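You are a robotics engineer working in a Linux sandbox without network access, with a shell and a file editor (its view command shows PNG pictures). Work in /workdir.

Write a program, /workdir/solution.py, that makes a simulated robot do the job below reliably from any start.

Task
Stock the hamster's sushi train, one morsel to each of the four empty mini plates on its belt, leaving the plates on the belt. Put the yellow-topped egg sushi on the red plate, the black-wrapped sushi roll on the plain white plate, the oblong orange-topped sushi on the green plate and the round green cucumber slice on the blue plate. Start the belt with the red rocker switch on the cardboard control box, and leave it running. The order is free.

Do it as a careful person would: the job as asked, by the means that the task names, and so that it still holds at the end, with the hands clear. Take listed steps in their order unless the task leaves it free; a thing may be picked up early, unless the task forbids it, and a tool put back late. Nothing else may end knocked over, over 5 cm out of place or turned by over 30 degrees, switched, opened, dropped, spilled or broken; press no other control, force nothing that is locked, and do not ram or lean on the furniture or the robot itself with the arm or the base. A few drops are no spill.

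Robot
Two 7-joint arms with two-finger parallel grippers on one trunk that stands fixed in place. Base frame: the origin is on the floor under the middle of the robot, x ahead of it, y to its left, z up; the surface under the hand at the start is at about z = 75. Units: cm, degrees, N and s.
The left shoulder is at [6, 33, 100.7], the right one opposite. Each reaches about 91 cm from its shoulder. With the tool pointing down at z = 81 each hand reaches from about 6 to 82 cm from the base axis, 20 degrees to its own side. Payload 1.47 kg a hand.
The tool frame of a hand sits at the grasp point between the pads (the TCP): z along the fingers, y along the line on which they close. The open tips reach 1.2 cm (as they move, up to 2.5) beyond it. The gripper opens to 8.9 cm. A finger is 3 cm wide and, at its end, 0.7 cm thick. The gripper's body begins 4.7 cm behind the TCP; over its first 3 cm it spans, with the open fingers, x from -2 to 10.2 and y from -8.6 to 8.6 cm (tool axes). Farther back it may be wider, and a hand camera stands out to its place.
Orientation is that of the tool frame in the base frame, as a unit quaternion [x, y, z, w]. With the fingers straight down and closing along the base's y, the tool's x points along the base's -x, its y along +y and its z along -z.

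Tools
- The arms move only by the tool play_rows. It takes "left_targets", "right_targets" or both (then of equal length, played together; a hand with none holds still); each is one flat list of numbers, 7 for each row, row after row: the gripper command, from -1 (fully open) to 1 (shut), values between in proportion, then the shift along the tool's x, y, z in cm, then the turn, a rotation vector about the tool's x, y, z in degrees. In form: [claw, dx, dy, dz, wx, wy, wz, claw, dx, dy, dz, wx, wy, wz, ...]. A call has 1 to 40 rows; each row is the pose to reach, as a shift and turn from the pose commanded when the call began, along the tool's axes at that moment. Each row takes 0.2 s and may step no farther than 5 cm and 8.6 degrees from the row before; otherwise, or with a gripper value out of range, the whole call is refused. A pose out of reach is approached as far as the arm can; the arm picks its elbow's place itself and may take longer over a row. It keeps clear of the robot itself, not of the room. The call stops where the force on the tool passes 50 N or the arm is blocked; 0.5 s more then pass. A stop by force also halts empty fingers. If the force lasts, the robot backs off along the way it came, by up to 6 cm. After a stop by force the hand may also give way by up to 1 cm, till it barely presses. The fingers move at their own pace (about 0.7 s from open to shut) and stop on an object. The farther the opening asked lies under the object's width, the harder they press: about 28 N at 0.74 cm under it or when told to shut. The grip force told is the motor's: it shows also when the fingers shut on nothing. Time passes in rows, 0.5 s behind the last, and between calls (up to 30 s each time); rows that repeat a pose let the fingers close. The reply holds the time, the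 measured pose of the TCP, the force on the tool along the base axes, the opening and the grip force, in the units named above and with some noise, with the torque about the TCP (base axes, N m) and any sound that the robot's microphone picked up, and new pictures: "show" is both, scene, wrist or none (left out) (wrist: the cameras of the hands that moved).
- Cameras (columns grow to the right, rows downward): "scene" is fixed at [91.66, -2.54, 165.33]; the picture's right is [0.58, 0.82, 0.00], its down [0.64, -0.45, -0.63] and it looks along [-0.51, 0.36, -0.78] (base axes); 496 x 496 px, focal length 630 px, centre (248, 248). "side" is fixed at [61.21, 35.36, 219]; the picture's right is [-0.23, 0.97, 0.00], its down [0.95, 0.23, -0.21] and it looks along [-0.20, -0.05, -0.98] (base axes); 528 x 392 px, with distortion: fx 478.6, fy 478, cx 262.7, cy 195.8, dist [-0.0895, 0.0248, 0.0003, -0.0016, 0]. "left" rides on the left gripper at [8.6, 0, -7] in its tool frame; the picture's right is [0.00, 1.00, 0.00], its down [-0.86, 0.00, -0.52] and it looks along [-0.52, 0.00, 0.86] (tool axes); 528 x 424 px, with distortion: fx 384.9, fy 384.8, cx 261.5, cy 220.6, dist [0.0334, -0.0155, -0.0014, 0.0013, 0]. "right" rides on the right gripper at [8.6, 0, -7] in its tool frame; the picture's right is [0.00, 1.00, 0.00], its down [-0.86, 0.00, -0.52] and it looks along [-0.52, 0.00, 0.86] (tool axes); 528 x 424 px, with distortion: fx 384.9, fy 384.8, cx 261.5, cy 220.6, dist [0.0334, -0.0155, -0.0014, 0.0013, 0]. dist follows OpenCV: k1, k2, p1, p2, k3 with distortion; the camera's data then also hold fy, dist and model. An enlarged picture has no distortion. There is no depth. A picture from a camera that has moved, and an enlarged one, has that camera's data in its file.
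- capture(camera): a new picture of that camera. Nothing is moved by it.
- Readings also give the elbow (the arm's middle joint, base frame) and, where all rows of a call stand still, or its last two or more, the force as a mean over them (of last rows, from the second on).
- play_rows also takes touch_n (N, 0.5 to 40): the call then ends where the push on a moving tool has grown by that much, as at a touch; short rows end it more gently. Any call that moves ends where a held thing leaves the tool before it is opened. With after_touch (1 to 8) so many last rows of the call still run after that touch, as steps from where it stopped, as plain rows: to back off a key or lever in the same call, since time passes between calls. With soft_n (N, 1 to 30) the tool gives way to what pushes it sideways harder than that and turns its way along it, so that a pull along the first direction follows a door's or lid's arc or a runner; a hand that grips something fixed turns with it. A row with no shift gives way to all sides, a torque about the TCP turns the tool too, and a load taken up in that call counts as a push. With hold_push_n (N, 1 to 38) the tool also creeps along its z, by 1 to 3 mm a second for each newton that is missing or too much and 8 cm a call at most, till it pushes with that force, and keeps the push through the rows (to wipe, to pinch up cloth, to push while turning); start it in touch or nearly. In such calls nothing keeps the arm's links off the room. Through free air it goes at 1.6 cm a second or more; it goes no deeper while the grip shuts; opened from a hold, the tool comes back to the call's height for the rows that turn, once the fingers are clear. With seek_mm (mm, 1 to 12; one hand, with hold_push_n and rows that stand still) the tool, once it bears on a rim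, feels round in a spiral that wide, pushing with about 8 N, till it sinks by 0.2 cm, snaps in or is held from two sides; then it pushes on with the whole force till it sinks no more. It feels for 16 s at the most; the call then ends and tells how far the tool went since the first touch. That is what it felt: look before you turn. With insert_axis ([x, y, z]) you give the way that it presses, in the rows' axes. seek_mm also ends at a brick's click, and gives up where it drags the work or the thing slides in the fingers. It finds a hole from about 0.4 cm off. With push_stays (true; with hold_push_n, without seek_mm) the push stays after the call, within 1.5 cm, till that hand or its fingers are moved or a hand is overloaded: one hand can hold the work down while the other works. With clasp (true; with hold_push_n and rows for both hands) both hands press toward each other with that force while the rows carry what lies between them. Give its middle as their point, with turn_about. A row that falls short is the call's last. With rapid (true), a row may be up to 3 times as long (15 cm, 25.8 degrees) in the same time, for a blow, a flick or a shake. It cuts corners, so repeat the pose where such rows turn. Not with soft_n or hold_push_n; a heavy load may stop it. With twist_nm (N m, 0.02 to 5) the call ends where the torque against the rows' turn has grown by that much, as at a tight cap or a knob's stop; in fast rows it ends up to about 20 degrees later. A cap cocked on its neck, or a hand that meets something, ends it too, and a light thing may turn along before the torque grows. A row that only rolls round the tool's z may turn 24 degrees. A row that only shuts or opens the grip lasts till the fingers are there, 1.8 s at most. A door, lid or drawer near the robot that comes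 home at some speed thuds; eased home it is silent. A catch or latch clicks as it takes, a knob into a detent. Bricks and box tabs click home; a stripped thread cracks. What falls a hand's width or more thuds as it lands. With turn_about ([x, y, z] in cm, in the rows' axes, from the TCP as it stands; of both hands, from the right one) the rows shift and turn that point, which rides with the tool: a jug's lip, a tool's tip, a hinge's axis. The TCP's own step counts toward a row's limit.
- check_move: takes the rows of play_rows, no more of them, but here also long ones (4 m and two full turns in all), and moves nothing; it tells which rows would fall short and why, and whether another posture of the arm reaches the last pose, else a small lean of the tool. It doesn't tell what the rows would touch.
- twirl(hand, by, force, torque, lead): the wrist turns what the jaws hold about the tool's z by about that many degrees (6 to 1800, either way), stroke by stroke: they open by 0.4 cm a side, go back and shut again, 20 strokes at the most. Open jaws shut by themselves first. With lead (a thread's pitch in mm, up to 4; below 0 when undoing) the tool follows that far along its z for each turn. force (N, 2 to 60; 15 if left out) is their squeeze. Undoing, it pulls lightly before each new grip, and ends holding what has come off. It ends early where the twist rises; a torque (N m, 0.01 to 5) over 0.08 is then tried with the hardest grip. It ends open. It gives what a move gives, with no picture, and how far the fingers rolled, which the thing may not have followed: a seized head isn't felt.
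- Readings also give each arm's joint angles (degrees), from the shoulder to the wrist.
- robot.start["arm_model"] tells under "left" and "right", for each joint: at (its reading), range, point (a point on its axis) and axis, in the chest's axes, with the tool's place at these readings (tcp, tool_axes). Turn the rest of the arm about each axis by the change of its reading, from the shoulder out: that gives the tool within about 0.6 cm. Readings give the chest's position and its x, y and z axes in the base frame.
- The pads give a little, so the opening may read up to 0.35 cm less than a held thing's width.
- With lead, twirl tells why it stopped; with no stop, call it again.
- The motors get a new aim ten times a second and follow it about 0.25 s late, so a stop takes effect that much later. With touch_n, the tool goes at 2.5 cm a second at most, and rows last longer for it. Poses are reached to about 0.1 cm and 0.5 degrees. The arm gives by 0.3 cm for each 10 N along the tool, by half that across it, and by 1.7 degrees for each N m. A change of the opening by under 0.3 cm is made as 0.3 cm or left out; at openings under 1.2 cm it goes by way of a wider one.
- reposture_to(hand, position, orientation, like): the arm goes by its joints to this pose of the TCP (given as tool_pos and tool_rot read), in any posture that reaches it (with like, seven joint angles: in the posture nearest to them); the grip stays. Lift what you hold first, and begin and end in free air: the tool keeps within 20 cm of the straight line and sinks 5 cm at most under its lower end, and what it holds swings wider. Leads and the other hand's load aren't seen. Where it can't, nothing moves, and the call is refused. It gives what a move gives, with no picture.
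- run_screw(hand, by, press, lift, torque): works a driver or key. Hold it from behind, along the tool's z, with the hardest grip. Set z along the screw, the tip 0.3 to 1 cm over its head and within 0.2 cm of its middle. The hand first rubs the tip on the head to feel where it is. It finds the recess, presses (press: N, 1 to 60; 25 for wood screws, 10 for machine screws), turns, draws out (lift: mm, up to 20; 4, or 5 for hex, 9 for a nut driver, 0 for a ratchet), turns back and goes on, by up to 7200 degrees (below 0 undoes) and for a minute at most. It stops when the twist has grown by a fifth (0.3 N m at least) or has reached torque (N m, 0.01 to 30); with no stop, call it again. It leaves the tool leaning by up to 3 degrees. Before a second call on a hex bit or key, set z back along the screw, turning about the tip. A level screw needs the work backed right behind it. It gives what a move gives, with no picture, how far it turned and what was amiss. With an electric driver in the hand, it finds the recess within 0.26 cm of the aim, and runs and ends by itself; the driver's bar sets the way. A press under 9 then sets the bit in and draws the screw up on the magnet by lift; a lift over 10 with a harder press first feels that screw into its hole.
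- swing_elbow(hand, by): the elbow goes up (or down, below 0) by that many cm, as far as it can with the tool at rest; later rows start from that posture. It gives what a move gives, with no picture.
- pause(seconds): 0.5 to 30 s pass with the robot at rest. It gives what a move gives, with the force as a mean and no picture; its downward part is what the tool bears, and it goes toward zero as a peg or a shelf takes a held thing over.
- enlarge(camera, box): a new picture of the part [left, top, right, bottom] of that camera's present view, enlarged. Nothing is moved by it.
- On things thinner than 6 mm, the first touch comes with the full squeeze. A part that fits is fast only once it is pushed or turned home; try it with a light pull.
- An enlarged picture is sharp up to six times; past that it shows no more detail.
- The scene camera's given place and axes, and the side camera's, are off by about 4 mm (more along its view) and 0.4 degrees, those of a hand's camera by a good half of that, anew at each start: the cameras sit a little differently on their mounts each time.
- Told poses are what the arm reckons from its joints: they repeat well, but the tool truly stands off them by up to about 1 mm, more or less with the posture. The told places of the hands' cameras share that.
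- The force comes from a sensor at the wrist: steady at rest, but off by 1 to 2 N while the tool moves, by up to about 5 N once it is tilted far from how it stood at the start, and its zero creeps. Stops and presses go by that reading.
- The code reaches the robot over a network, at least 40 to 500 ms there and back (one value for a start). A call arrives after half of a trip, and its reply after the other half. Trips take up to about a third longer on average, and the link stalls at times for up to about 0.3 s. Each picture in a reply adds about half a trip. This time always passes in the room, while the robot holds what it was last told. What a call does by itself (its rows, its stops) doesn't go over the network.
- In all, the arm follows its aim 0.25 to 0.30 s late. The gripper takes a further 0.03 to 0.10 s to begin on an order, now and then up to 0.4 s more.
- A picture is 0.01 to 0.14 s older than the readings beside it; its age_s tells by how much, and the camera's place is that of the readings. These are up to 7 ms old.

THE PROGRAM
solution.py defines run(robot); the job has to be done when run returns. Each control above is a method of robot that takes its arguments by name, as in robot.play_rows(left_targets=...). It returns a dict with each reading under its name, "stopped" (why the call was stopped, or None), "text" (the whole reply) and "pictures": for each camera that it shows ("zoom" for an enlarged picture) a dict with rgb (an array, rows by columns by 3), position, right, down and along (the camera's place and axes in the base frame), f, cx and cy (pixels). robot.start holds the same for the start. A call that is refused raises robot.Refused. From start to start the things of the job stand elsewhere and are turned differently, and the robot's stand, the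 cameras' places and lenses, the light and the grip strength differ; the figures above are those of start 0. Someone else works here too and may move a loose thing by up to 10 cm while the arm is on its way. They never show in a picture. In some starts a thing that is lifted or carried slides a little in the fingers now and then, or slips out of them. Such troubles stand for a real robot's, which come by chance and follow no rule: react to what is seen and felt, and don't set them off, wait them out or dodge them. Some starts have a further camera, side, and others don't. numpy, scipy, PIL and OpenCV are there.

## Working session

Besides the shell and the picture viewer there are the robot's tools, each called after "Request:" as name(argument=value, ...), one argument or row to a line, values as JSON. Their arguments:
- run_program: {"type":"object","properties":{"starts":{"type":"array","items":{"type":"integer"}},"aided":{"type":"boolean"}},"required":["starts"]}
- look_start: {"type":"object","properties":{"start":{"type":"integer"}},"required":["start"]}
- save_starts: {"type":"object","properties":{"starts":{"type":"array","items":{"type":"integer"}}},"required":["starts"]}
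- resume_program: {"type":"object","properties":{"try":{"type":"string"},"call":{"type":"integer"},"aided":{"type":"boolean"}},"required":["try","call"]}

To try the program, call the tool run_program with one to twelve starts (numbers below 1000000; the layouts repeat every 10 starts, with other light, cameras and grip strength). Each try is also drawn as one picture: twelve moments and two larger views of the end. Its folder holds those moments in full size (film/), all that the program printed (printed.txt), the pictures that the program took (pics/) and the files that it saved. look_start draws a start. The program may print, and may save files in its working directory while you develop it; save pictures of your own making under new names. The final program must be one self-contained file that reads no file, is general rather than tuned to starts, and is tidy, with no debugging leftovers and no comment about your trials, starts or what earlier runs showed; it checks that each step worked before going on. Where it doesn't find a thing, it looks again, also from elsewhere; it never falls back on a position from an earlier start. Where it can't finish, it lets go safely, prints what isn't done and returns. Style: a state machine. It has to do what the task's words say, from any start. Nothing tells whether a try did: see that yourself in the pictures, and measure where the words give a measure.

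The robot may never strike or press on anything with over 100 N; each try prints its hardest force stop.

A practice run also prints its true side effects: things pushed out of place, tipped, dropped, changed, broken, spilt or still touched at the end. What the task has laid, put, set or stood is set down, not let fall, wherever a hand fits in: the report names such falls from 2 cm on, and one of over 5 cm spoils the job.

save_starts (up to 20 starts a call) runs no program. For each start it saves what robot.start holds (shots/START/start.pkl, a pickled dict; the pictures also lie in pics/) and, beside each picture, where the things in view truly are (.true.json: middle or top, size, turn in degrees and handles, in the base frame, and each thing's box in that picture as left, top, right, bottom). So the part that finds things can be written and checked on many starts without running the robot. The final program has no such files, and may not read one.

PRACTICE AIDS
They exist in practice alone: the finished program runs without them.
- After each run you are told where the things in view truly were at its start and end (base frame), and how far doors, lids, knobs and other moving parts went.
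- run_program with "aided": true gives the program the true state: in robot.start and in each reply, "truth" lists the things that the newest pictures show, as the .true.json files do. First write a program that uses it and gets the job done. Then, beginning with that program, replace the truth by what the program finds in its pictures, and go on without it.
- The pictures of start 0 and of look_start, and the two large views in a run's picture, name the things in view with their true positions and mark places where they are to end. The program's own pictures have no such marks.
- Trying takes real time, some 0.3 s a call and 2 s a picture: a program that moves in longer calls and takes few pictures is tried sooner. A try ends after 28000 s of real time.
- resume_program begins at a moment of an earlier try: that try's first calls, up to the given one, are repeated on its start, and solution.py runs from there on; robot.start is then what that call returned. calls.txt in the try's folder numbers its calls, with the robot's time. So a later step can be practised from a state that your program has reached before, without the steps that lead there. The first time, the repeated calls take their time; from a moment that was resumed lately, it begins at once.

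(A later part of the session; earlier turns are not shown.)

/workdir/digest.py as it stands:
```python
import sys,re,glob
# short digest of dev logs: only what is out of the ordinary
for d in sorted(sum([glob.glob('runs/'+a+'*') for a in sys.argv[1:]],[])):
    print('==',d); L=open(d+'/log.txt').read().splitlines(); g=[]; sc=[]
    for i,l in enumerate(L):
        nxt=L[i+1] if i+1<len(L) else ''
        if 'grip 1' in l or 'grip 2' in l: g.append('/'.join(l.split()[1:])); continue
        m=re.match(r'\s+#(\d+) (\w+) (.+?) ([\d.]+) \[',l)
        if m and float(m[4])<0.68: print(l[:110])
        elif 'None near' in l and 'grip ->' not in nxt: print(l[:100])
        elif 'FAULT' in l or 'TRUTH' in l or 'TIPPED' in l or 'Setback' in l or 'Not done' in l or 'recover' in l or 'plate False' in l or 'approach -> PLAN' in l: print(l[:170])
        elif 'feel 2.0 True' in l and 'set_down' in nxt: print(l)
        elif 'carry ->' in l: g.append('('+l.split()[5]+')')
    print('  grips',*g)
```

Request:
run_program(
  starts=[19,16],
  aided=true,
)

```text
start 19: the program ran to its end; ended at 273 s after 219 calls; force stops 0; side effects: roll tipped; picture: runs/016_start19/film.png
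truly, at the start (base frame, cm): egg mini sushi middle [44.9, 40.8, 75.5], turned -93.0 degrees; red mini plate middle [70.0, 29.8, 80.8], turned 38.0 degrees; mini sushi roll middle [33.9, 40.5, 75.5], turned 175.0 degrees; white mini plate middle [69.8, 33.5, 80.8], turned -90.0 degrees; carrot mini sushi middle [45.3, 56.9, 75.5], turned 147.0 degrees; green mini plate middle [70.0, 38.0, 80.8], turned -90.0 degrees; cucumber slice middle [47.4, -8.2, 75.2], turned -125.0 degrees; blue mini plate middle [73.8, 22.2, 80.8], turned -90.0 degrees; belt switch middle [61.2, 6.8, 79.8], turned to -11.0 degrees (shut -11.0, open 11.0); direction lever middle [60.4, -4.0, 81.4], turned to -24.0 degrees (shut -24.0, open 24.0); speed dial middle [61.2, 1.3, 80.2], turned to 0.0 degrees (shut -120.0, open 120.0); lantern switch middle [61.2, -8.0, 79.8], turned to -11.0 degrees (shut -11.0, open 11.0); lap reset button middle [66.4, -6.6, 81.4], slid to -0.0 (shut 0.0, open 0.2); water dish middle [60.0, -17.0, 76.5], turned -90.0 degrees; dusting brush middle [78.0, 0.2, 83.1], turned -91.0 degrees; brush pot middle [78.0, 2.0, 79.3], turned -90.0 degrees
truly, at the end (base frame, cm): egg mini sushi middle [44.9, 40.8, 75.5], turned -93.0 degrees; red mini plate middle [70.0, 29.8, 80.8], turned 38.0 degrees; mini sushi roll middle [48.8, 26.8, 75.5], turned -81.0 degrees; white mini plate middle [69.8, 33.5, 80.8], turned -90.0 degrees; carrot mini sushi middle [45.3, 56.9, 75.5], turned 147.0 degrees; green mini plate middle [70.0, 38.0, 80.8], turned -90.0 degrees; cucumber slice middle [73.4, 22.1, 81.1], turned 54.0 degrees; blue mini plate middle [73.8, 22.2, 80.8], turned -91.0 degrees; belt switch middle [61.2, 6.8, 79.8], turned to -11.0 degrees (shut -11.0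, open 11.0); cardboard mini crate middle [65.4, 33.0, 76.3], turned -54.0 degrees; cardboard mini stool middle [63.6, 40.4, 77.0], turned -88.0 degrees; white mini saucer middle [65.6, 37.5, 75.7], turned -90.0 degrees; chequered mini plate middle [69.7, 41.6, 80.8], turned -70.0 degrees; speed dial middle [61.2, 1.3, 80.2], turned to 0.0 degrees (shut -120.0, open 120.0); mini gourd ornament middle [74.5, 29.0, 81.9], turned -90.0 degrees; mini pagoda ornament middle [74.4, 31.9, 82.0], turned -95.0 degrees
truly, parts that move: belt switch turns from -11 (shut) to 11 (open) degrees: -11 at the start, -11 to -11 on the way, -11 at the end; direction lever turns from -24 (shut) to 24 (open) degrees: -24 at the start, -24 to -24 on the way, -24 at the end; speed dial turns from -120 (shut) to 120 (open) degrees: 0 at the start, 0 to 0 on the way, 0 at the end; lantern switch turns from -11 (shut) to 11 (open) degrees: -11 at the start, -11 to -11 on the way, -11 at the end; lap reset button slides from 0 (shut) to 2 (open) mm: -0 at the start, -0 to -0 on the way, -0 at the end

start 16: the program ran to its end; ended at 179 s after 160 calls; force stops 0; side effects: roll tipped; picture: runs/016_start16/film.png
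truly, at the start (base frame, cm): egg mini sushi middle [36.3, -2.4, 75.5], turned -85.0 degrees; red mini plate middle [69.7, -2.9, 80.8], turned -82.0 degrees; mini sushi roll middle [35.4, -16.9, 75.5], turned 173.0 degrees; white mini plate middle [69.8, 3.5, 80.8], turned -90.0 degrees; carrot mini sushi middle [46.9, -2.5, 75.5], turned -5.0 degrees; green mini plate middle [70.0, 8.0, 80.8], turned -90.0 degrees; cucumber slice middle [51.9, -37.5, 75.2], turned -21.0 degrees; blue mini plate middle [73.8, -7.8, 80.8], turned -90.0 degrees; belt switch middle [61.2, -23.2, 79.8], turned to -11.0 degrees (shut -11.0, open 11.0); cardboard mini stool middle [63.6, 10.4, 77.0], turned -88.0 degrees; dried chicken shred middle [69.7, 11.6, 80.9], turned -42.0 degrees; chequered mini plate middle [69.7, 11.6, 80.8], turned -70.0 degrees; white mini saucer middle [65.6, 7.5, 75.7], turned -90.0 degrees; cardboard mini crate middle [65.4, 3.0, 76.3], turned -54.0 degrees; direction lever middle [60.4, -34.0, 81.4], turned to -24.0 degrees (shut -24.0, open 24.0); speed dial middle [61.2, -28.7, 80.2], turned to 0.0 degrees (shut -120.0, open 120.0)
truly, at the end (base frame, cm): egg mini sushi middle [36.3, -2.4, 75.5], turned -85.0 degrees; red mini plate middle [69.7, -2.9, 80.8], turned -82.0 degrees; mini sushi roll middle [48.8, 12.8, 75.7], turned -120.0 degrees; white mini plate middle [69.8, 3.5, 80.8], turned -90.0 degrees; carrot mini sushi middle [46.9, -2.5, 75.5], turned -5.0 degrees; green mini plate middle [70.0, 8.0, 80.8], turned -90.0 degrees; cucumber slice middle [73.9, -7.7, 81.1], turned 112.0 degrees; blue mini plate middle [73.8, -7.8, 80.8], turned -90.0 degrees; belt switch middle [61.2, -23.2, 79.8], turned to -11.0 degrees (shut -11.0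, open 11.0); cardboard mini stool middle [63.6, 10.4, 77.0], turned -88.0 degrees; broccoli floret middle [63.7, 29.5, 76.6], turned -98.0 degrees; dried chicken shred middle [69.7, 11.6, 80.9], turned -42.0 degrees; chequered mini plate middle [69.7, 11.6, 80.8], turned -70.0 degrees; white mini saucer middle [65.6, 7.5, 75.7], turned -90.0 degrees; food tray middle [61.2, 34.2, 76.1], turned -90.0 degrees; cardboard mini crate middle [65.4, 3.0, 76.3], turned -54.0 degrees
truly, parts that move: belt switch turns from -11 (shut) to 11 (open) degrees: -11 at the start, -11 to -11 on the way, -11 at the end; direction lever turns from -24 (shut) to 24 (open) degrees: -24 at the start, -24 to -24 on the way, -24 at the end; speed dial turns from -120 (shut) to 120 (open) degrees: 0 at the start, 0 to 0 on the way, 0 at the end; lantern switch turns from -11 (shut) to 11 (open) degrees: -11 at the start, -11 to -11 on the way, -11 at the end; lap reset button slides from 0 (shut) to 2 (open) mm: -0 at the start, -0 to -0 on the way, -0 at the end
```

```bash
cd /workdir && ls && python3 digest.py 016 | head -150
```

```text
build.sh
devlib.py
digest.py
geo.py
lib.py
mont.py
old
part_a.py
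part_d.py
part_df.py
part_f.py
part_m.py
part_p.py
part_s.py
part_t.py
part_v.py
part_x.py
part_x0.py
pics
runs
shots
show.py
solution.py
st.py
start0
summ.py
t1.py
t10.py
t11.py
t12.py
t13.py
t14.py
t15.py
t16.py
t17.py
t2.py
t3.py
t4.py
t5.py
t6.py
t7.py
t8.py
t9.py
v
== runs/016_start16
       #4 right blue plate 0.64 [74.09 -8.44 80.75] yaw 0 d [-0.33 -0.06]
       #5 right white plate 0.57 [70.08  3.15 80.75] yaw 0 d [0.08 0.15]
       #6 right green plate 0.62 [70.28  7.66 80.75] yaw 0 d [0.28 0.05]
       #7 right red plate 0.59 [69.97 -3.39 80.75] yaw 0 d [-0.06  0.27]
   FAULT drop at [-18.88 -13.49   9.19]
   TRUTH [{'centre': [55.9, -9.6, 75.8], 'yaw': 22.0, 'tilt': 0, 'foot_top_z': [75.6, 76.1]}]
Setback in carry: injected
   62 recover -> PLAN 
       #21 right blue plate 0.65 [73.85 -7.71 80.75] yaw 0 d [-0.24  0.73]
   TRUTH [{'centre': [73.9, -7.7, 81.1], 'yaw': 112.0, 'tilt': 3, 'foot_top_z': [80.8, 81.4]}]
   FAULT tip True
   93 plan -> APPROACH sushi roll right pick [ 35. -18.  78. -90.   3.  -0.] place [ 48.  13.  78. -30.  63.  -0.] plate False cost 6.2
   TRUTH [{'centre': [48.8, 12.8, 75.7], 'yaw': -120.0, 'tilt': 90, 'foot_top_z': [74.9, 76.5]}]
       #26 right sushi roll None near [49.29 12.53 75.  ]
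Setback in find_morsels: the right arm cannot follow its way
  147 recover -> PLAN 
Setback in find_morsels: the right arm cannot follow its way
  150 recover -> PLAN 
Setback in find_morsels: the right arm cannot follow its way
  154 recover -> PLAN 
Setback in find_morsels: the right arm cannot follow its way
  156 recover -> PLAN 
Setback in find_morsels: the right arm cannot follow its way
  158 recover -> PLAN 
Setback in find_morsels: the right arm cannot follow its way
  160 recover -> PLAN 
Setback in find_morsels: the right arm cannot follow its way
  162 recover -> PLAN 
Setback in find_morsels: the right arm cannot follow its way
  164 recover -> PLAN 
Setback in find_morsels: the right arm cannot follow its way
  166 recover -> PLAN 
Setback in find_morsels: the right arm cannot follow its way
  168 recover -> PLAN 
Setback in find_morsels: the right arm cannot follow its way
  170 recover -> PLAN 
Setback in find_morsels: the right arm cannot follow its way
  173 recover -> PLAN 
Setback in find_morsels: the right arm cannot follow its way
  175 recover -> PLAN 
Setback in find_morsels: the right arm cannot follow its way
  177 recover -> PLAN 
Setback in find_morsels: the right arm cannot follow its way
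  179 recover -> WITHDRAW 
Setback in withdraw: the right arm cannot follow its way
Setback in withdraw: the right arm cannot follow its way
Not done: the sushi roll is not on the white plate; the orange-topped sushi is not on the green plate; the egg sushi is not on the red plate; the belt is not running
  grips 1.83/1.85/0.85 1.83/1.87/0.55 (0.6) 1.35/1.41/0.25 1.34/1.41/0.00 1.33/1.32/1.10 (1.0)
== runs/016_start19
       #5 left white plate 0.60 [70.04 33.47 80.75] yaw 0 d [ 0.07 -0.1 ]
       #6 left green plate 0.64 [70.21 37.97 80.75] yaw 0 d [0.25 0.05]
       #7 left red plate 0.57 [70.25 29.66 80.75] yaw 0 d [ 0.27 -0.06]
       #9 scene sushi roll None near [55.46 68.61 75.  ]
       #10 scene sushi roll None near [55.47 65.41 75.  ]
       #16 left sushi roll None near [29.46  6.12 75.  ]
   FAULT drop at [ -8.87 -21.55  21.06]
   TRUTH [{'centre': [66.2, 13.3, 75.8], 'yaw': -56.0, 'tilt': 0, 'foot_top_z': [75.6, 76.1]}]
Setback in carry: injected
   82 recover -> PLAN 
       #24 left cucumber slice 0.58 [66.14 13.36 75.4 ] yaw 0 d [-0.22  0.1 ]
       #25 left cucumber slice None near [66.14 13.36 75.4 ]
       #27 left cucumber slice 0.60 [66.2  13.35 75.4 ] yaw 0 d [-0.24  0.51]
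   94 approach -> PLAN 
       #28 left cucumber slice 0.60 [66.2  13.36 75.4 ] yaw 0 d [0.01 0.01]
       #29 left cucumber slice 0.52 [66.17 13.27 75.4 ] yaw 0 d [-0.03 -0.09]
   TRUTH [{'centre': [73.4, 22.1, 81.1], 'yaw': 54.0, 'tilt': 6, 'foot_top_z': [80.7, 81.5]}]
       #32 left cucumber slice 0.63 [73.07 21.9  80.75] yaw 0 d [-0.3  -0.03]
   FAULT tip True
  128 plan -> APPROACH sushi roll left pick [ 34.  39.  78. -90.   3.  -0.] place [49. 18. 78. 60. 63.  0.] plate False cost 9.1
   TRUTH [{'centre': [49.1, 18.4, 75.7], 'yaw': -27.0, 'tilt': 90, 'foot_top_z': [74.9, 76.5]}]
       #36 left sushi roll None near [49.32 18.79 75.  ]
       #38 scene sushi roll 0.52 TIPPED [49.15 17.89 75.  ] yaw 65 d [-0.08 -0.09]
  185 plan -> APPROACH sushi roll right pick [50. 19. 78. 65.  3.  0.] place [48. 27. 78.  0. 63. -0.] plate False cost 5.4
       #39 right sushi roll 0.72 TIPPED [49.22 18.51 75.  ] yaw 68 d [0.07 0.62]
       #40 right sushi roll 0.68 TIPPED [49.21 18.56 75.  ] yaw 68 d [-0.    0.04]
   TRUTH [{'centre': [48.8, 26.8, 75.5], 'yaw': -81.0, 'tilt': 180, 'foot_top_z': [75.0, 76.1]}]
       #42 right sushi roll 0.71 TIPPED [48.75 26.93 75.  ] yaw 172 d [-0.55  0.14]
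  234 plan -> APPROACH sushi roll left pick [50. 27. 78. -7.  3.  0.] place [49. 18. 78. 60. 63.  0.] plate False cost 9.1
Setback in approach: the right arm cannot follow its way
       #44 left sushi roll None near [34.26  7.14 75.  ]
  238 recover -> PLAN 
Setback in find_morsels: the right arm cannot follow its way
  241 recover -> PLAN 
Setback in find_morsels: the right arm cannot follow its way
  244 recover -> PLAN 
Setback in find_morsels: the right arm cannot follow its way
  246 recover -> PLAN 
Setback in find_morsels: the right arm cannot follow its way
  248 recover -> PLAN 
Setback in find_morsels: the right arm cannot follow its way
  251 recover -> PLAN 
Setback in find_morsels: the right arm cannot follow its way
  253 recover -> PLAN 
Setback in find_morsels: the right arm cannot follow its way
  255 recover -> PLAN 
Setback in find_morsels: the right arm cannot follow its way
  258 recover -> PLAN 
Setback in find_morsels: the right arm cannot follow its way
  260 recover -> PLAN 
Setback in find_morsels: the right arm cannot follow its way
  263 recover -> PLAN 
Setback in find_morsels: the right arm cannot follow its way
  265 recover -> PLAN 
Setback in find_morsels: the right arm cannot follow its way
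  267 recover -> PLAN 
Setback in find_morsels: the right arm cannot follow its way
  270 recover -> PLAN 
Setback in find_morsels: the right arm cannot follow its way
  272 recover -> WITHDRAW 
Setback in withdraw: the right arm cannot follow its way
Setback in withdraw: the right arm cannot follow its way
Not done: the sushi roll is not on the white plate; the orange-topped sushi is not on the green plate; the egg sushi is not on the red plate; the belt is not running
  grips 1.83/1.87/1.45 1.83/1.87/0.75 (1.4) 1.35/1.41/0.15 1.34/1.36/1.00 (0.7) 1.35/1.36/0.45 1.34/1.36/0.35 1.33/1.32/0.80 (0.7)
```

```bash
cd /workdir && wc part_*.py && cat build.sh
```

```text
  298  1756 13785 part_a.py
   40   144  2063 part_d.py
   78   277  4194 part_df.py
   38   133  2131 part_f.py
  153   710  7275 part_m.py
  246  1377 11855 part_p.py
  472  2272 22845 part_s.py
   11    56   728 part_t.py
  343  1999 16784 part_v.py
  107   408  8080 part_x.py
   44   149  2581 part_x0.py
 1830  9281 92321 total
#!/bin/sh
cd /workdir; cat part_a.py part_v.py part_p.py part_m.py part_s.py $1 > solution.py; python3 -c "import solution"
```

```bash
cd /workdir && cat part_a.py part_p.py
```

```text
"""Stock the four mini plates of the hamster's sushi train, then start its belt.

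Lengths are in cm, angles in degrees. A hand's pose is [x, y, z, facing, lean, side]:
the TCP, the bearing of the tool's x (the camera's side), the swing of the fingers
from straight down toward that bearing, and their swing across it.
"""
import contextlib
import enum
import itertools
import math
from collections import Counter
from dataclasses import dataclass
from functools import cached_property

import cv2
import numpy as np
from scipy import ndimage, optimize
from scipy.spatial.transform import Rotation

# --------------------------------------------------------------------------- the robot

SHOULDERS = {"left": np.array([6.0, 33.0, 100.7]), "right": np.array([6.0, -33.0, 100.7])}
OUTWARD = {"left": 1, "right": -1}
UPPER_ARM, FOREARM, FOREARM_KINK = 29.77, 35.12, 12.7
WRIST_OFFSET, WRIST_TO_TCP = 7.6, 24.7
FULL_OPENING = 8.9
TIP = 2.5
FINGER_HALF_WIDTH, FINGER_THICKNESS, FINGER_LINK = 1.5, 0.72, 5.5
CAMERA_IN_TOOL = np.array([8.6, 0.0, -7.0])
UP = np.array([0.0, 0.0, 1.0])


def wrap(angle, period=360.0):
    return (angle + period / 2) % period - period / 2


def unit(vectors):
    return vectors / np.maximum(np.linalg.norm(vectors, axis=-1, keepdims=True), 1e-9)


def level_distance(points, others):
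    return np.linalg.norm(np.asarray(points)[..., :2] - np.asarray(others)[..., :2], axis=-1)


def bearing(vector):
    return np.degrees(np.arctan2(vector[..., 1], vector[..., 0]))


def heading_vector(angle):
    return np.stack([np.cos(np.radians(angle)), np.sin(np.radians(angle))], axis=-1)


def tool_axes(angles):
    """Rotation matrices of the tool for [facing, lean, side]."""
    euler = np.asarray(angles, float) * [1, -1, 1] + [0, 0, 180]
    return Rotation.from_euler("ZYX", euler, degrees=True).as_matrix()


def poses_at(point, angles, in_tool):
    """The poses with these angles that bring a point of the tool to a point in the room."""
    angles = np.asarray(angles, float)
    offset = np.einsum("...ij,...j->...i", tool_axes(angles), np.asarray(in_tool, float))
    return np.concatenate([point - offset, angles], axis=-1)


def shifted(poses, shift):
    moved = np.array(poses, float)
    moved[..., :3] += shift
    return moved


def backed_off(poses, distance):
    return shifted(poses, -distance * tool_axes(poses[..., 3:])[..., 2])


def azimuth(hand, point):
    """The bearing of a point or pose from this hand's shoulder."""
    return bearing(np.asarray(point)[..., :3] - SHOULDERS[hand])


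def joint_room(hand, poses):
    """Per pose, with the elbow up: 1 well inside the arm's range, below 0 outside it."""
    poses = np.atleast_2d(poses)
    axes = tool_axes(poses[:, 3:])
    along = axes[..., 2]
    flange = poses[:, :3] - WRIST_TO_TCP * along - SHOULDERS[hand]
    forearm = unit(flange * [1, 1, 0])
    for _ in range(6):
        across = unit(forearm - np.sum(forearm * along, 1, keepdims=True) * along)
        wrist = flange - WRIST_OFFSET * across
        span = np.linalg.norm(wrist, axis=1)
        at_wrist = (span ** 2 + FOREARM ** 2 - UPPER_ARM ** 2) / (2 * span * FOREARM)
        pitch = np.arcsin(wrist[:, 2] / span) - np.arccos(np.clip(at_wrist, -1, 1))
        pitch = pitch[:, None] - np.radians(FOREARM_KINK)
        forearm = unit(wrist * [1, 1, 0]) * np.cos(pitch) + UP * np.sin(pitch)
    bend = np.degrees(np.arccos(np.clip(np.sum(forearm * along, 1), -1, 1)))
    roll = np.degrees(np.arctan2(np.sum(np.cross(axes[..., 0], across) * along, 1),
                                 np.sum(axes[..., 0] * across, 1)))
    turned = poses[:, 3] - bearing(flange)
    roll = turned + wrap(roll - turned)
    rooms = [(UPPER_ARM + FOREARM - 0.5 - span) / 1.5, (span - 17) / 6,
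             (np.linalg.norm(wrist[:, :2], axis=1) - 6) / 8,
             (bend - 12) / 20, (160 - bend) / 20, (162 - np.abs(roll)) / 30]
    return np.minimum(np.min(rooms, axis=0), 1)


def hand_spheres(opening):
    """The hand as balls [x, y, z, radius] in the tool frame."""
    pad = opening / 2
    half = [(x, pad + 0.36, z, 0.4) for x in (-1.15, -0.4, 0.4, 1.15) for z in (2.1, 1.4)]
    half += [(x, pad + 0.9, z, 1.0) for x in (-0.7, 0.7) for z in (0.3, -1.0)]
    half += [(0, pad + 1.4, -2.5, 1.4), (0, pad + 3.0, -3.9, 1.4), (0, pad + 4.6, -4.9, 1.2),
             (0, pad + 3.8, -7.0, 1.4), (0, 1.0, -6.5, 2.5), (0, 3.0, -6.8, 2.5),
             (0, 2.4, -9.5, 3.3), (0, 1.0, -13.0, 4.0),
             (-4.5, 1.3, -8.8, 2.0), (-4.5, 1.3, -10.8, 2.0)]
    mirrored = [(x, -y, z, r) for x, y, z, r in half]
    middle = [(0, 0, -18, 4.4), (0, 0, -24, 6.0), (9.0, 0, -7.9, 2.3), (6.0, 0, -10.3, 1.2)]
    return np.array(half + mirrored + middle)


# ---------------------------------------------------------------- the cardboard restaurant
# Its frame: the origin is on the table under the middle of the belt, u points away from
# the open front, v along the belt to the left. Heights are above the table.

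TABLE_Z = 75.0
TABLE_FRONT, FLOOR_FRONT, RIGHT_WALL, LEFT_WALL = -47.5, -19.5, -25.2, 40.0
FLOOR_HEIGHT, BELT_HEIGHT, PLATE_FLOOR, PLATE_RIM = 0.4, 5.6, 5.75, 6.0
BELT_RADIUS, BELT_HALF_STRAIGHT, BELT_HALF_WIDTH, COUNTER_RADIUS = 5.3, 7.7, 1.7, 8.2
SWITCH_AT, SWITCH_HEIGHT = np.array([-13.8, -28.2]), 4.95

# Solid from the table up: [u from, u to, v from, v to, rounding, height].
FIXTURES = np.array([
    [-19.6, 38.0, -25.5, -24.9, 0.0, 17.4],     # right wall
    [-19.6, 38.0, 39.5, 40.5, 0.0, 17.4],       # left wall
    [22.0, 38.0, -25.0, 40.0, 0.0, 18.0],       # back of the shop
    [-18.0, -18.0, -22.9, -22.9, 1.5, 16.8],    # lanterns
    [-18.0, -18.0, 37.7, 37.7, 1.5, 16.8],
    [-19.5, 22.0, -25.0, 40.0, 0.0, FLOOR_HEIGHT],
    [0.0, 0.0, -BELT_HALF_STRAIGHT, BELT_HALF_STRAIGHT, COUNTER_RADIUS, BELT_HEIGHT],
    [0.1, 0.3, -8.5, 8.5, 0.4, 14.2],           # sign
    [-0.6, 0.0, -6.0, 5.8, 1.3, 8.0],           # ornaments under it
    [5.7, 5.7, -14.1, -14.1, 1.3, 7.0],         # plant
    [-0.3, -0.3, -22.0, -17.0, 1.2, 3.6],       # motor
    [-11.4, -11.4, 5.4, 5.4, 2.2, 3.8],         # stools and crate
    [12.0, 12.0, -4.5, -4.5, 1.8, 3.8],
    [-9.6, -9.6, -2.0, -2.0, 1.8, 2.1],
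    [-18.8, -8.8, 21.7, 36.7, 0.0, 2.2],        # tray
    [-20.1, -8.2, -45.2, -25.5, 0.0, 4.2],      # control box, its back and its other controls
    [-8.5, -8.0, -45.2, -25.5, 0.0, 8.1],
    [-13.8, -13.8, -33.7, -33.7, 1.2, 6.1],
    [-14.7, -13.8, -39.0, -39.0, 0.6, 7.3],
    [-15.4, -12.2, -44.0, -42.0, 0.0, 5.4],
    [-20.2, -9.0, -68.0, -48.0, 0.0, 3.3],      # things beside the restaurant
    [-1.0, 36.0, -60.0, -29.0, 0.0, 16.0],
    [-6.0, 36.0, -90.0, -62.0, 0.0, 27.0],
    [-20.0, 30.0, 41.0, 65.0, 0.0, 4.0],
    [-20.0, 30.0, 65.0, 110.0, 0.0, 12.0],
])


@dataclass
class Shop:
    """Where the restaurant stands, and what keeps the hand away in and around it."""
    origin: np.ndarray
    heading: float
    table_z: float = TABLE_Z

    def turn(self):
        (cos, sin) = heading_vector(self.heading)
        return np.array([[cos, -sin, 0], [sin, cos, 0], [0, 0, 1]])

    def to_shop(self, points):
        return (np.asarray(points, float) - [*self.origin, self.table_z]) @ self.turn()

    def to_room(self, points):
        return np.asarray(points, float) @ self.turn().T + [*self.origin, self.table_z]

    def belt_line(self):
        """Evenly spaced points round the belt, at the height of its plates' floors."""
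        points = belt_points(np.linspace(0, BELT_LENGTH, 250, endpoint=False))
        return self.to_room(np.column_stack([points, np.full(len(points), PLATE_FLOOR)]))

    def disc(self, top, radius):
        """An obstacle round a point in the room that reaches up to it."""
        u, v, height = self.to_shop(top)
        return [u, u, v, v, radius, height]

    def obstacles(self, loose=(), above=-1.0):
        columns = [self.disc(shoulder + 6 * UP, 8.0) for shoulder in SHOULDERS.values()]
        every = np.vstack([FIXTURES, *columns, *loose])
        return every[every[:, 5] > above]

    def gaps(self, points, obstacles):
        """Level distance and height from each obstacle's top to each point."""
        local = self.to_shop(points)[..., None, :].astype(np.float32)
        boxes = obstacles.astype(np.float32)
        du = np.maximum(np.maximum(boxes[:, 0] - local[..., 0], local[..., 0] - boxes[:, 1]), 0)
        dv = np.maximum(np.maximum(boxes[:, 2] - local[..., 1], local[..., 1] - boxes[:, 3]), 0)
        return np.maximum(np.hypot(du, dv) - boxes[:, 4], 0), local[..., 2] - boxes[:, 5]

    def hand_gaps(self, poses, opening, obstacles):
        poses, balls = np.atleast_2d(poses), hand_spheres(opening)
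        centres = poses[:, None, :3] + balls[:, :3] @ tool_axes(poses[:, 3:]).transpose(0, 2, 1)
        return *self.gaps(centres, obstacles), balls[:, 3, None]

    def clearance(self, poses, opening, obstacles):
        """Per pose, the hand's least distance from the obstacles."""
        level, height, radii = self.hand_gaps(poses, opening, obstacles)
        return (np.hypot(level, np.maximum(height, 0)) - radii).min(axis=(1, 2))

    def lift_needed(self, poses, opening, obstacles, margin):
        """Per pose, how far the hand must rise to pass the obstacles with this margin."""
        level, height, radii = self.hand_gaps(poses, opening, obstacles)
        chord = (radii + margin) ** 2 - level ** 2
        return np.where(chord > 0, np.sqrt(np.abs(chord)) - height, -99).max(axis=(1, 2))

    def in_sight(self, eyes, targets, radius, obstacles):
        """Per eye, whether a disc of this radius round its target is in plain view."""
        rims = np.atleast_2d(targets)[:, None] + radius * np.array([[1, 0, 0], [-1, 0, 0], [0, 1, 0], [0, -1, 0]])
        share = np.linspace(0, 1, 40)[:, None, None] ** 2
        lines = rims[:, None] + share * (np.atleast_2d(eyes)[:, None, None] - rims[:, None])
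        tall = obstacles[obstacles[:, 5] > rims[..., 2].min() - self.table_z + 0.5]
        level, height = self.gaps(lines, tall)
        return ~((level < 0.15) & (height < 0.15)).any(axis=(1, 2, 3))


def belt_offset(local):
    """Distance of points in the shop's frame from the line that the belt runs round."""
    return np.hypot(local[..., 0], np.maximum(np.abs(local[..., 1]) - BELT_HALF_STRAIGHT, 0))


BELT_LENGTH = 4 * BELT_HALF_STRAIGHT + 2 * math.pi * BELT_RADIUS


def belt_points(travel, offset=BELT_RADIUS):
    """[u, v] at these distances along the belt, from the right end of its front run."""
    half, along = np.divmod(np.asarray(travel, float) % BELT_LENGTH, BELT_LENGTH / 2)
    straight = np.minimum(along, 2 * BELT_HALF_STRAIGHT)
    angle = (along - straight) / BELT_RADIUS
    points = np.stack([-offset * np.cos(angle),
                       straight - BELT_HALF_STRAIGHT + offset * np.sin(angle)], axis=-1)
    return points * (1 - 2 * half)[..., None]


def support_height(local):
    """Height of the surface at a point in the shop's frame."""
    if belt_offset(local) < COUNTER_RADIUS:
        return BELT_HEIGHT
    inside = local[0] > FLOOR_FRONT and RIGHT_WALL < local[1] < LEFT_WALL
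    return FLOOR_HEIGHT if inside else 0.0


# ------------------------------------------------------------------------------ routes

def sample_line(waypoints, step, turn_step=7.0):
    """Poses through the waypoints, close enough together to be rows."""
    poses = [np.asarray(waypoints[0], float)]
    for start, end in zip(waypoints, waypoints[1:]):
        turn = abs(end[3] - start[3]) + np.linalg.norm(end[4:] - start[4:])
        count = max(np.linalg.norm(end[:3] - start[:3]) / step, turn / turn_step, 1e-3)
        poses += list(np.linspace(start, end, math.ceil(count) + 1)[1:])
    return np.array(poses)


def plan_route(shop, hand, start, goal, opening, obstacles, loaded):
    """Waypoints over and round the obstacles, or None. A load is carried low."""
    margin = 1.3 if loaded else 2.2
    table = [[-200, 200, -200, 200, 0, 0.4]]
    obstacles = np.vstack([obstacles, table])

    def before_shop(pose):
        u, v, height = shop.to_shop(pose[:3])
        return shop.to_room([min(u, FLOOR_FRONT - 11), v, height])

    best, least = None, np.inf
    detours = [[], [before_shop(goal)], [before_shop(start), before_shop(goal)]]
    lean_timings = (1, 4, 0.25) if abs(goal[4] - start[4]) > 20 else (1,)
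    for vias, timing in itertools.product(detours, lean_timings):
        corners = np.array([start[:3], *vias, goal[:3]])
        lengths = np.r_[0, np.cumsum(np.linalg.norm(np.diff(corners[:, :2], axis=0), axis=1) + 1e-3)]
        corners = [np.r_[corner[:2], (start + share * (goal - start))[2:]]
                   for corner, share in zip(corners, lengths / lengths[-1])]
        poses = sample_line(corners, 2.0, 6.0)
        poses[:, 4] = start[4] + np.linspace(0, 1, len(poses)) ** timing * (goal[4] - start[4])
        travel = np.r_[0, np.cumsum(np.linalg.norm(np.diff(poses[:, :2], axis=0), axis=1))]
        if loaded:
            poses[1:-1, 2] = min(start[2], goal[2])
        heights = poses[:, 2] + np.maximum(shop.lift_needed(poses, opening, obstacles, margin), 0)
        heights = ndimage.maximum_filter1d(heights, 3)
        heights = (heights - 1.2 * np.abs(travel[:, None] - travel)).max(axis=1)
        poses[:, 2] = np.minimum(np.maximum.accumulate(heights),
                                 np.maximum.accumulate(heights[::-1])[::-1])
        cost = np.sum(np.diff(travel) * (1 + 0.4 * loaded * (poses[1:, 2] - shop.table_z - TIP)))
        cost += 2 * poses[:, 2].max() + 5 * (timing != 1)
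        room = joint_room(hand, np.vstack([start, goal, poses]))
        if room[2:].min() >= min(0, room[:2].min()) - 0.25 and cost < least:
            best, least = [start, poses[0], *poses, poses[-1], goal], cost
    return best


# ------------------------------------------------------------------------ what is known

class Stock:
    """What the robot knows of the restaurant, its plates and the morsels."""

    def __init__(self):
        self.shop = None
        self.plates = {}        # morsel: the middle of its plate's floor
        self.sightings = {}     # morsel: where and how it was last seen
        self.served, self.handled, self.given_up = set(), set(), set()
        self.failures = []      # (hand, pose) of the stances that did not work out

    def waiting(self):
        return [morsel for morsel in MENU if morsel not in self.served | self.given_up]

    def note(self, morsel, sighting):
        """Keep what a look at a morsel showed, and whether it lies well on its plate."""
        self.sightings.pop(morsel, None)
        self.served.discard(morsel)
        if sighting:
            self.sightings[morsel] = sighting
            off_centre = level_distance(sighting.point, self.plates.get(morsel, [np.inf] * 2))
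            if sighting.posture.upright and off_centre < MENU[morsel].radius - 0.55:
                self.served.add(morsel)
        return sighting

    def by_a_plate(self, point):
        return any(level_distance(point, middle) < MENU[morsel].radius + 2.6
                   for morsel, middle in self.plates.items())

    def obstacles(self, without=None, above=-1.0):
        loose = []
        for morsel, seen in self.sightings.items():
            top, radius = seen.point + seen.posture.height * UP, morsel.radius + 0.05
            if morsel is without:
                continue
            if seen.posture.upright and seen.posture.period:
                ends = 0.5 * np.r_[heading_vector(seen.yaw), 0]
                loose += [self.shop.disc(top + side * ends, radius - 0.5) for side in (-1, 1)]
            else:
                loose.append(self.shop.disc(top, radius))
        return self.shop.obstacles(loose, above)

    def raise_table(self, surplus):
        """Take over the table's height as it was felt."""
        self.shop.table_z += surplus
        for point in [*self.plates.values(), *(seen.point for seen in self.sightings.values())]:
            point[2] += surplus

    def follow_belt(self, former):
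        """Move the stocked plates on from their former places as far as the empty ones have gone."""
        line = self.shop.belt_line()

        def index(point):
            return level_distance(line, point).argmin()

        empty = next(iter(self.plates))
        gone = index(self.plates[empty]) - index(former[empty])
        for morsel in self.served:
            self.plates[morsel] = line[(index(former[morsel]) + gone) % len(line)].copy()
            self.sightings[morsel].point = self.plates[morsel].copy()

    def wariness(self, hand, poses):
        """Per pose, an extra cost for being like a stance that did not work out."""
        costs = np.zeros(len(poses))
        for failed_hand, failed in self.failures:
            turn = 0.4 * np.abs(wrap(poses[:, 3] - failed[3])) + np.abs(poses[:, 4] - failed[4])
            near = level_distance(poses, failed) < 4
            costs += near * (3 * np.exp(-(turn / 15) ** 2) + (failed_hand == hand))
        return costs


# ------------------------------------------------------------------------------- stances

LOOK_BACK, NEAR_BACK, HOVER = 7.0, 3.0, 1.3
ROOM_TO_GRIP, ROOM_TO_RELEASE = 1.8, 0.7
OVER_RIM = PLATE_RIM + 0.1
TRAVEL_HEIGHT = 31.0
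CAMERA_TILT = 31.0
LEANS = (0, 10, 15, 20, 25, 30, 35, 40, -10, -15, -20, -25)
RIGHTING_LEANS = (3, 63)
ALL_ROUND = np.arange(0, 360, 10)


def tip_gap(posture):
    """How far above the surface the fingertips stay as they grip."""
    return 0.08 if posture.height < 1 else 0.15


def held_middle(lean, posture):
    """Where, in the tool frame, a morsel's middle lies once it is gripped with this lean."""
    cos, sin = heading_vector(lean)
    inward = 0 if lean == 0 else min(0.4, 0.35 / math.tan(math.radians(2 * abs(lean))))
    lowest = np.sign(lean) * np.array([inward * cos - FINGER_HALF_WIDTH, 0, inward * sin]) + TIP * UP
    return lowest + (posture.height / 2 - tip_gap(posture)) * np.array([sin, 0, -cos])


def best_stance(stock, hand, lean, held, opening, obstacles, middles, facings, extra=0.0):
    """Cost and pose of the best way to bring the held point to one of the middles."""
    shop, middles = stock.shop, np.broadcast_to(middles, (len(facings), 3))
    turned = wrap(facings - azimuth(hand, middles))
    angles = np.column_stack([azimuth(hand, middles) + turned, 0 * turned + lean, 0 * turned])
    poses = poses_at(middles, angles, held)
    looks = backed_off(poses, LOOK_BACK)
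    room = np.minimum(joint_room(hand, poses), joint_room(hand, looks))
    costs = 3 * (1 - room) + np.abs(turned) / 200 + stock.wariness(hand, poses) + extra
    fit = [index for index in np.argsort(costs) if room[index] >= 0][:40]
    if not fit:
        return np.inf, None
    poses, looks, costs = poses[fit], looks[fit], costs[fit]
    clearance = np.min([shop.clearance(stage, opening, obstacles)
                        for stage in (poses, backed_off(poses, NEAR_BACK), looks)], axis=0)
    eyes = looks[:, :3] + tool_axes(looks[:, 3:]) @ CAMERA_IN_TOOL
    costs += 4 * np.maximum(1.5 - clearance, 0) + 4 * ~shop.in_sight(eyes, middles[fit], 1.5, obstacles)
    costs[clearance < 0.35] = np.inf
    return costs.min(), poses[costs.argmin()]


def best_overlook(shop, hand, point, distance, facing, slant):
    """Cost and pose from which this hand's camera looks down on a point."""
    facings = azimuth(hand, point) + np.arange(-90, 91, 10)
    angles = np.array(list(itertools.product(facings, range(10, 61, 5), [0])), float)
    sight = tool_axes(angles - [0, CAMERA_TILT, 0])[..., 2]
    poses = poses_at(point - distance * sight, angles, CAMERA_IN_TOOL)
    room = joint_room(hand, poses)
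    clearance = shop.clearance(poses, FULL_OPENING, shop.obstacles(above=6))
    costs = (3 * (1 - room) + np.abs(angles[:, 1] - CAMERA_TILT - slant) / 8
             + np.abs(wrap(angles[:, 0] - facing)) / 40)
    costs[(room < 0) | (clearance < 1.5)] = np.inf
    return costs.min(), poses[costs.argmin()]


def best_press(stock, hand, point):
    """Cost and pose that put the lowest corner of the shut fingers on a point of the switch."""
    shop, toward = stock.shop, azimuth(hand, point)
    facings = toward + wrap(shop.heading - toward) + np.arange(-60, 61, 15)
    angles = np.array(list(itertools.product(facings, range(20, 45, 5), range(-40, 41, 10))), float)
    corners = np.array(list(itertools.product((-1, 1), (-1, 1), [1])))
    corners = corners * [FINGER_HALF_WIDTH, FINGER_THICKNESS, TIP]
    poses = poses_at(point, angles, corners[np.argmin((tool_axes(angles) @ corners.T)[:, 2], axis=1)])
    room = np.minimum(joint_room(hand, poses), joint_room(hand, backed_off(poses, LOOK_BACK)))
    clearance = shop.clearance(poses, 0, shop.obstacles(above=SWITCH_HEIGHT))
    costs = (3 * (1 - room) + 4 * np.maximum(1.5 - clearance, 0) + stock.wariness(hand, poses)
             + np.abs(angles[:, 2]) / 30 + angles[:, 1] / 40)
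    costs[(room < 0) | (clearance < 0.3)] = np.inf
    return costs.min(), poses[costs.argmin()]


def perch(hand, pose, height):
    """A pose with the same angles, high over everything, as near as the arm's range allows."""
    high = shifted(pose, max(height - pose[2], 0) * UP)
    outward = np.r_[heading_vector(azimuth(hand, pose)), 0]
    poses = np.array([shifted(high, step * outward) for step in sorted(range(-24, 19, 3), key=abs)])
    return poses[np.argmax(np.minimum(joint_room(hand, poses), 0.3))]


def parking(hand):
    """A pose out at the hand's own side, clear of the cameras' view."""
    facing = 75.0 * OUTWARD[hand]
    return np.array([*(SHOULDERS[hand][:2] + 40 * heading_vector(facing)), TABLE_Z + 35, facing, 0, 0])


# ------------------------------------------------------------------------------- errands

@dataclass
class Errand:
    """One morsel's way in one hand: to its plate, or to a better place on the table."""
    morsel: Thing
    posture: Posture
    width: float
    hand: str
    pick: np.ndarray
    place: np.ndarray
    held: np.ndarray
    to_plate: bool
    cost: float

    def route(self, stock, start, goal):
        obstacles = stock.obstacles(self.morsel)
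        return plan_route(stock.shop, self.hand, start, goal, self.width, obstacles, True)


def plate_places(stock, morsel, posture):
    """Obstacles, middles and facings for setting a morsel on its plate."""
    middle = stock.plates[morsel] + (OVER_RIM - PLATE_FLOOR - tip_gap(posture) + posture.height / 2) * UP
    return stock.obstacles(morsel, PLATE_RIM), middle, ALL_ROUND


def table_places(stock, morsel, height):
    """Obstacles, middles, facings and costs of free places on the table; near the plate is cheap."""
    local = np.array(list(itertools.product((-40, -33, -26), range(-40, 41, 8), [height])), float)
    spots = stock.shop.to_room(local)
    lying = np.array([seen.point for seen in stock.sightings.values()])
    spots = spots[level_distance(spots[:, None], lying).min(axis=1) > 5]
    middles, facings = np.repeat(spots, 12, axis=0), np.tile(np.arange(0, 360, 30), len(spots))
    toward = stock.plates[morsel] - middles
    costs = np.linalg.norm(toward, axis=1) / 6 + np.abs(wrap(facings - bearing(toward), 180)) / 45
    return stock.obstacles(morsel, 0.0), middles, facings, costs


def plate_in_reach(stock, morsel):
    posture = morsel.postures[0]
    places = plate_places(stock, morsel, posture)
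    return any(np.isfinite(best_stance(stock, hand, lean, held_middle(lean, posture),
                                       posture.width + ROOM_TO_RELEASE, *places)[0])
               for lean in LEANS for hand in SHOULDERS)


def holds(morsel, seen, righting):
    """Width, facings, lean at the pick and lean at the place, for each way to hold a morsel."""
    posture, ends = seen.posture, seen.yaw + np.array([0, 180])
    if righting:
        away, back = (ends, ends) if posture.period == 180 else (ends[:1], ends[1:])
        return [(posture.width, away, *RIGHTING_LEANS), (posture.width, back, *RIGHTING_LEANS[::-1])]
    sides = [(posture.width, ends if posture.period else ALL_ROUND)]
    if not posture.upright:
        sides.append((morsel.postures[0].height + 0.08, ends + 90))
    return [(*side, lean, lean) for side in sides for lean in LEANS]


def best_errand(stock, morsel, purpose, hand_costs):
    """The best way to take a morsel to its "plate", to the "table", or to "right" it there; or None."""
    seen = stock.sightings[morsel]
    posture = seen.posture
    if purpose == "plate":
        places = plate_places(stock, morsel, posture)
    else:
        places = table_places(stock, morsel, 0.9 if purpose == "right" else posture.height / 2)
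    around = stock.obstacles(morsel, seen.point[2] - stock.shop.table_z + 0.3)
    errands = []
    for hand, hold in itertools.product(SHOULDERS, holds(morsel, seen, purpose == "right")):
        width, facings, lean, place_lean = hold
        held = held_middle(lean, posture)
        cost, pick = best_stance(stock, hand, lean, held, width + ROOM_TO_GRIP, around,
                                 seen.point + posture.height / 2 * UP, facings)
        if np.isfinite(cost):
            more, place = best_stance(stock, hand, place_lean, held, width + ROOM_TO_RELEASE, *places)
            cost += more + abs(lean) / 15 + hand_costs[hand]
            errands.append(Errand(morsel, posture, width, hand, pick, place, held, purpose == "plate", cost))
    for errand in sorted(errands, key=lambda errand: errand.cost)[:6]:
        ends = backed_off(errand.pick, NEAR_BACK), backed_off(errand.place, LOOK_BACK)
        if np.isfinite(errand.cost) and errand.route(stock, *ends):
            return errand
    return None
```

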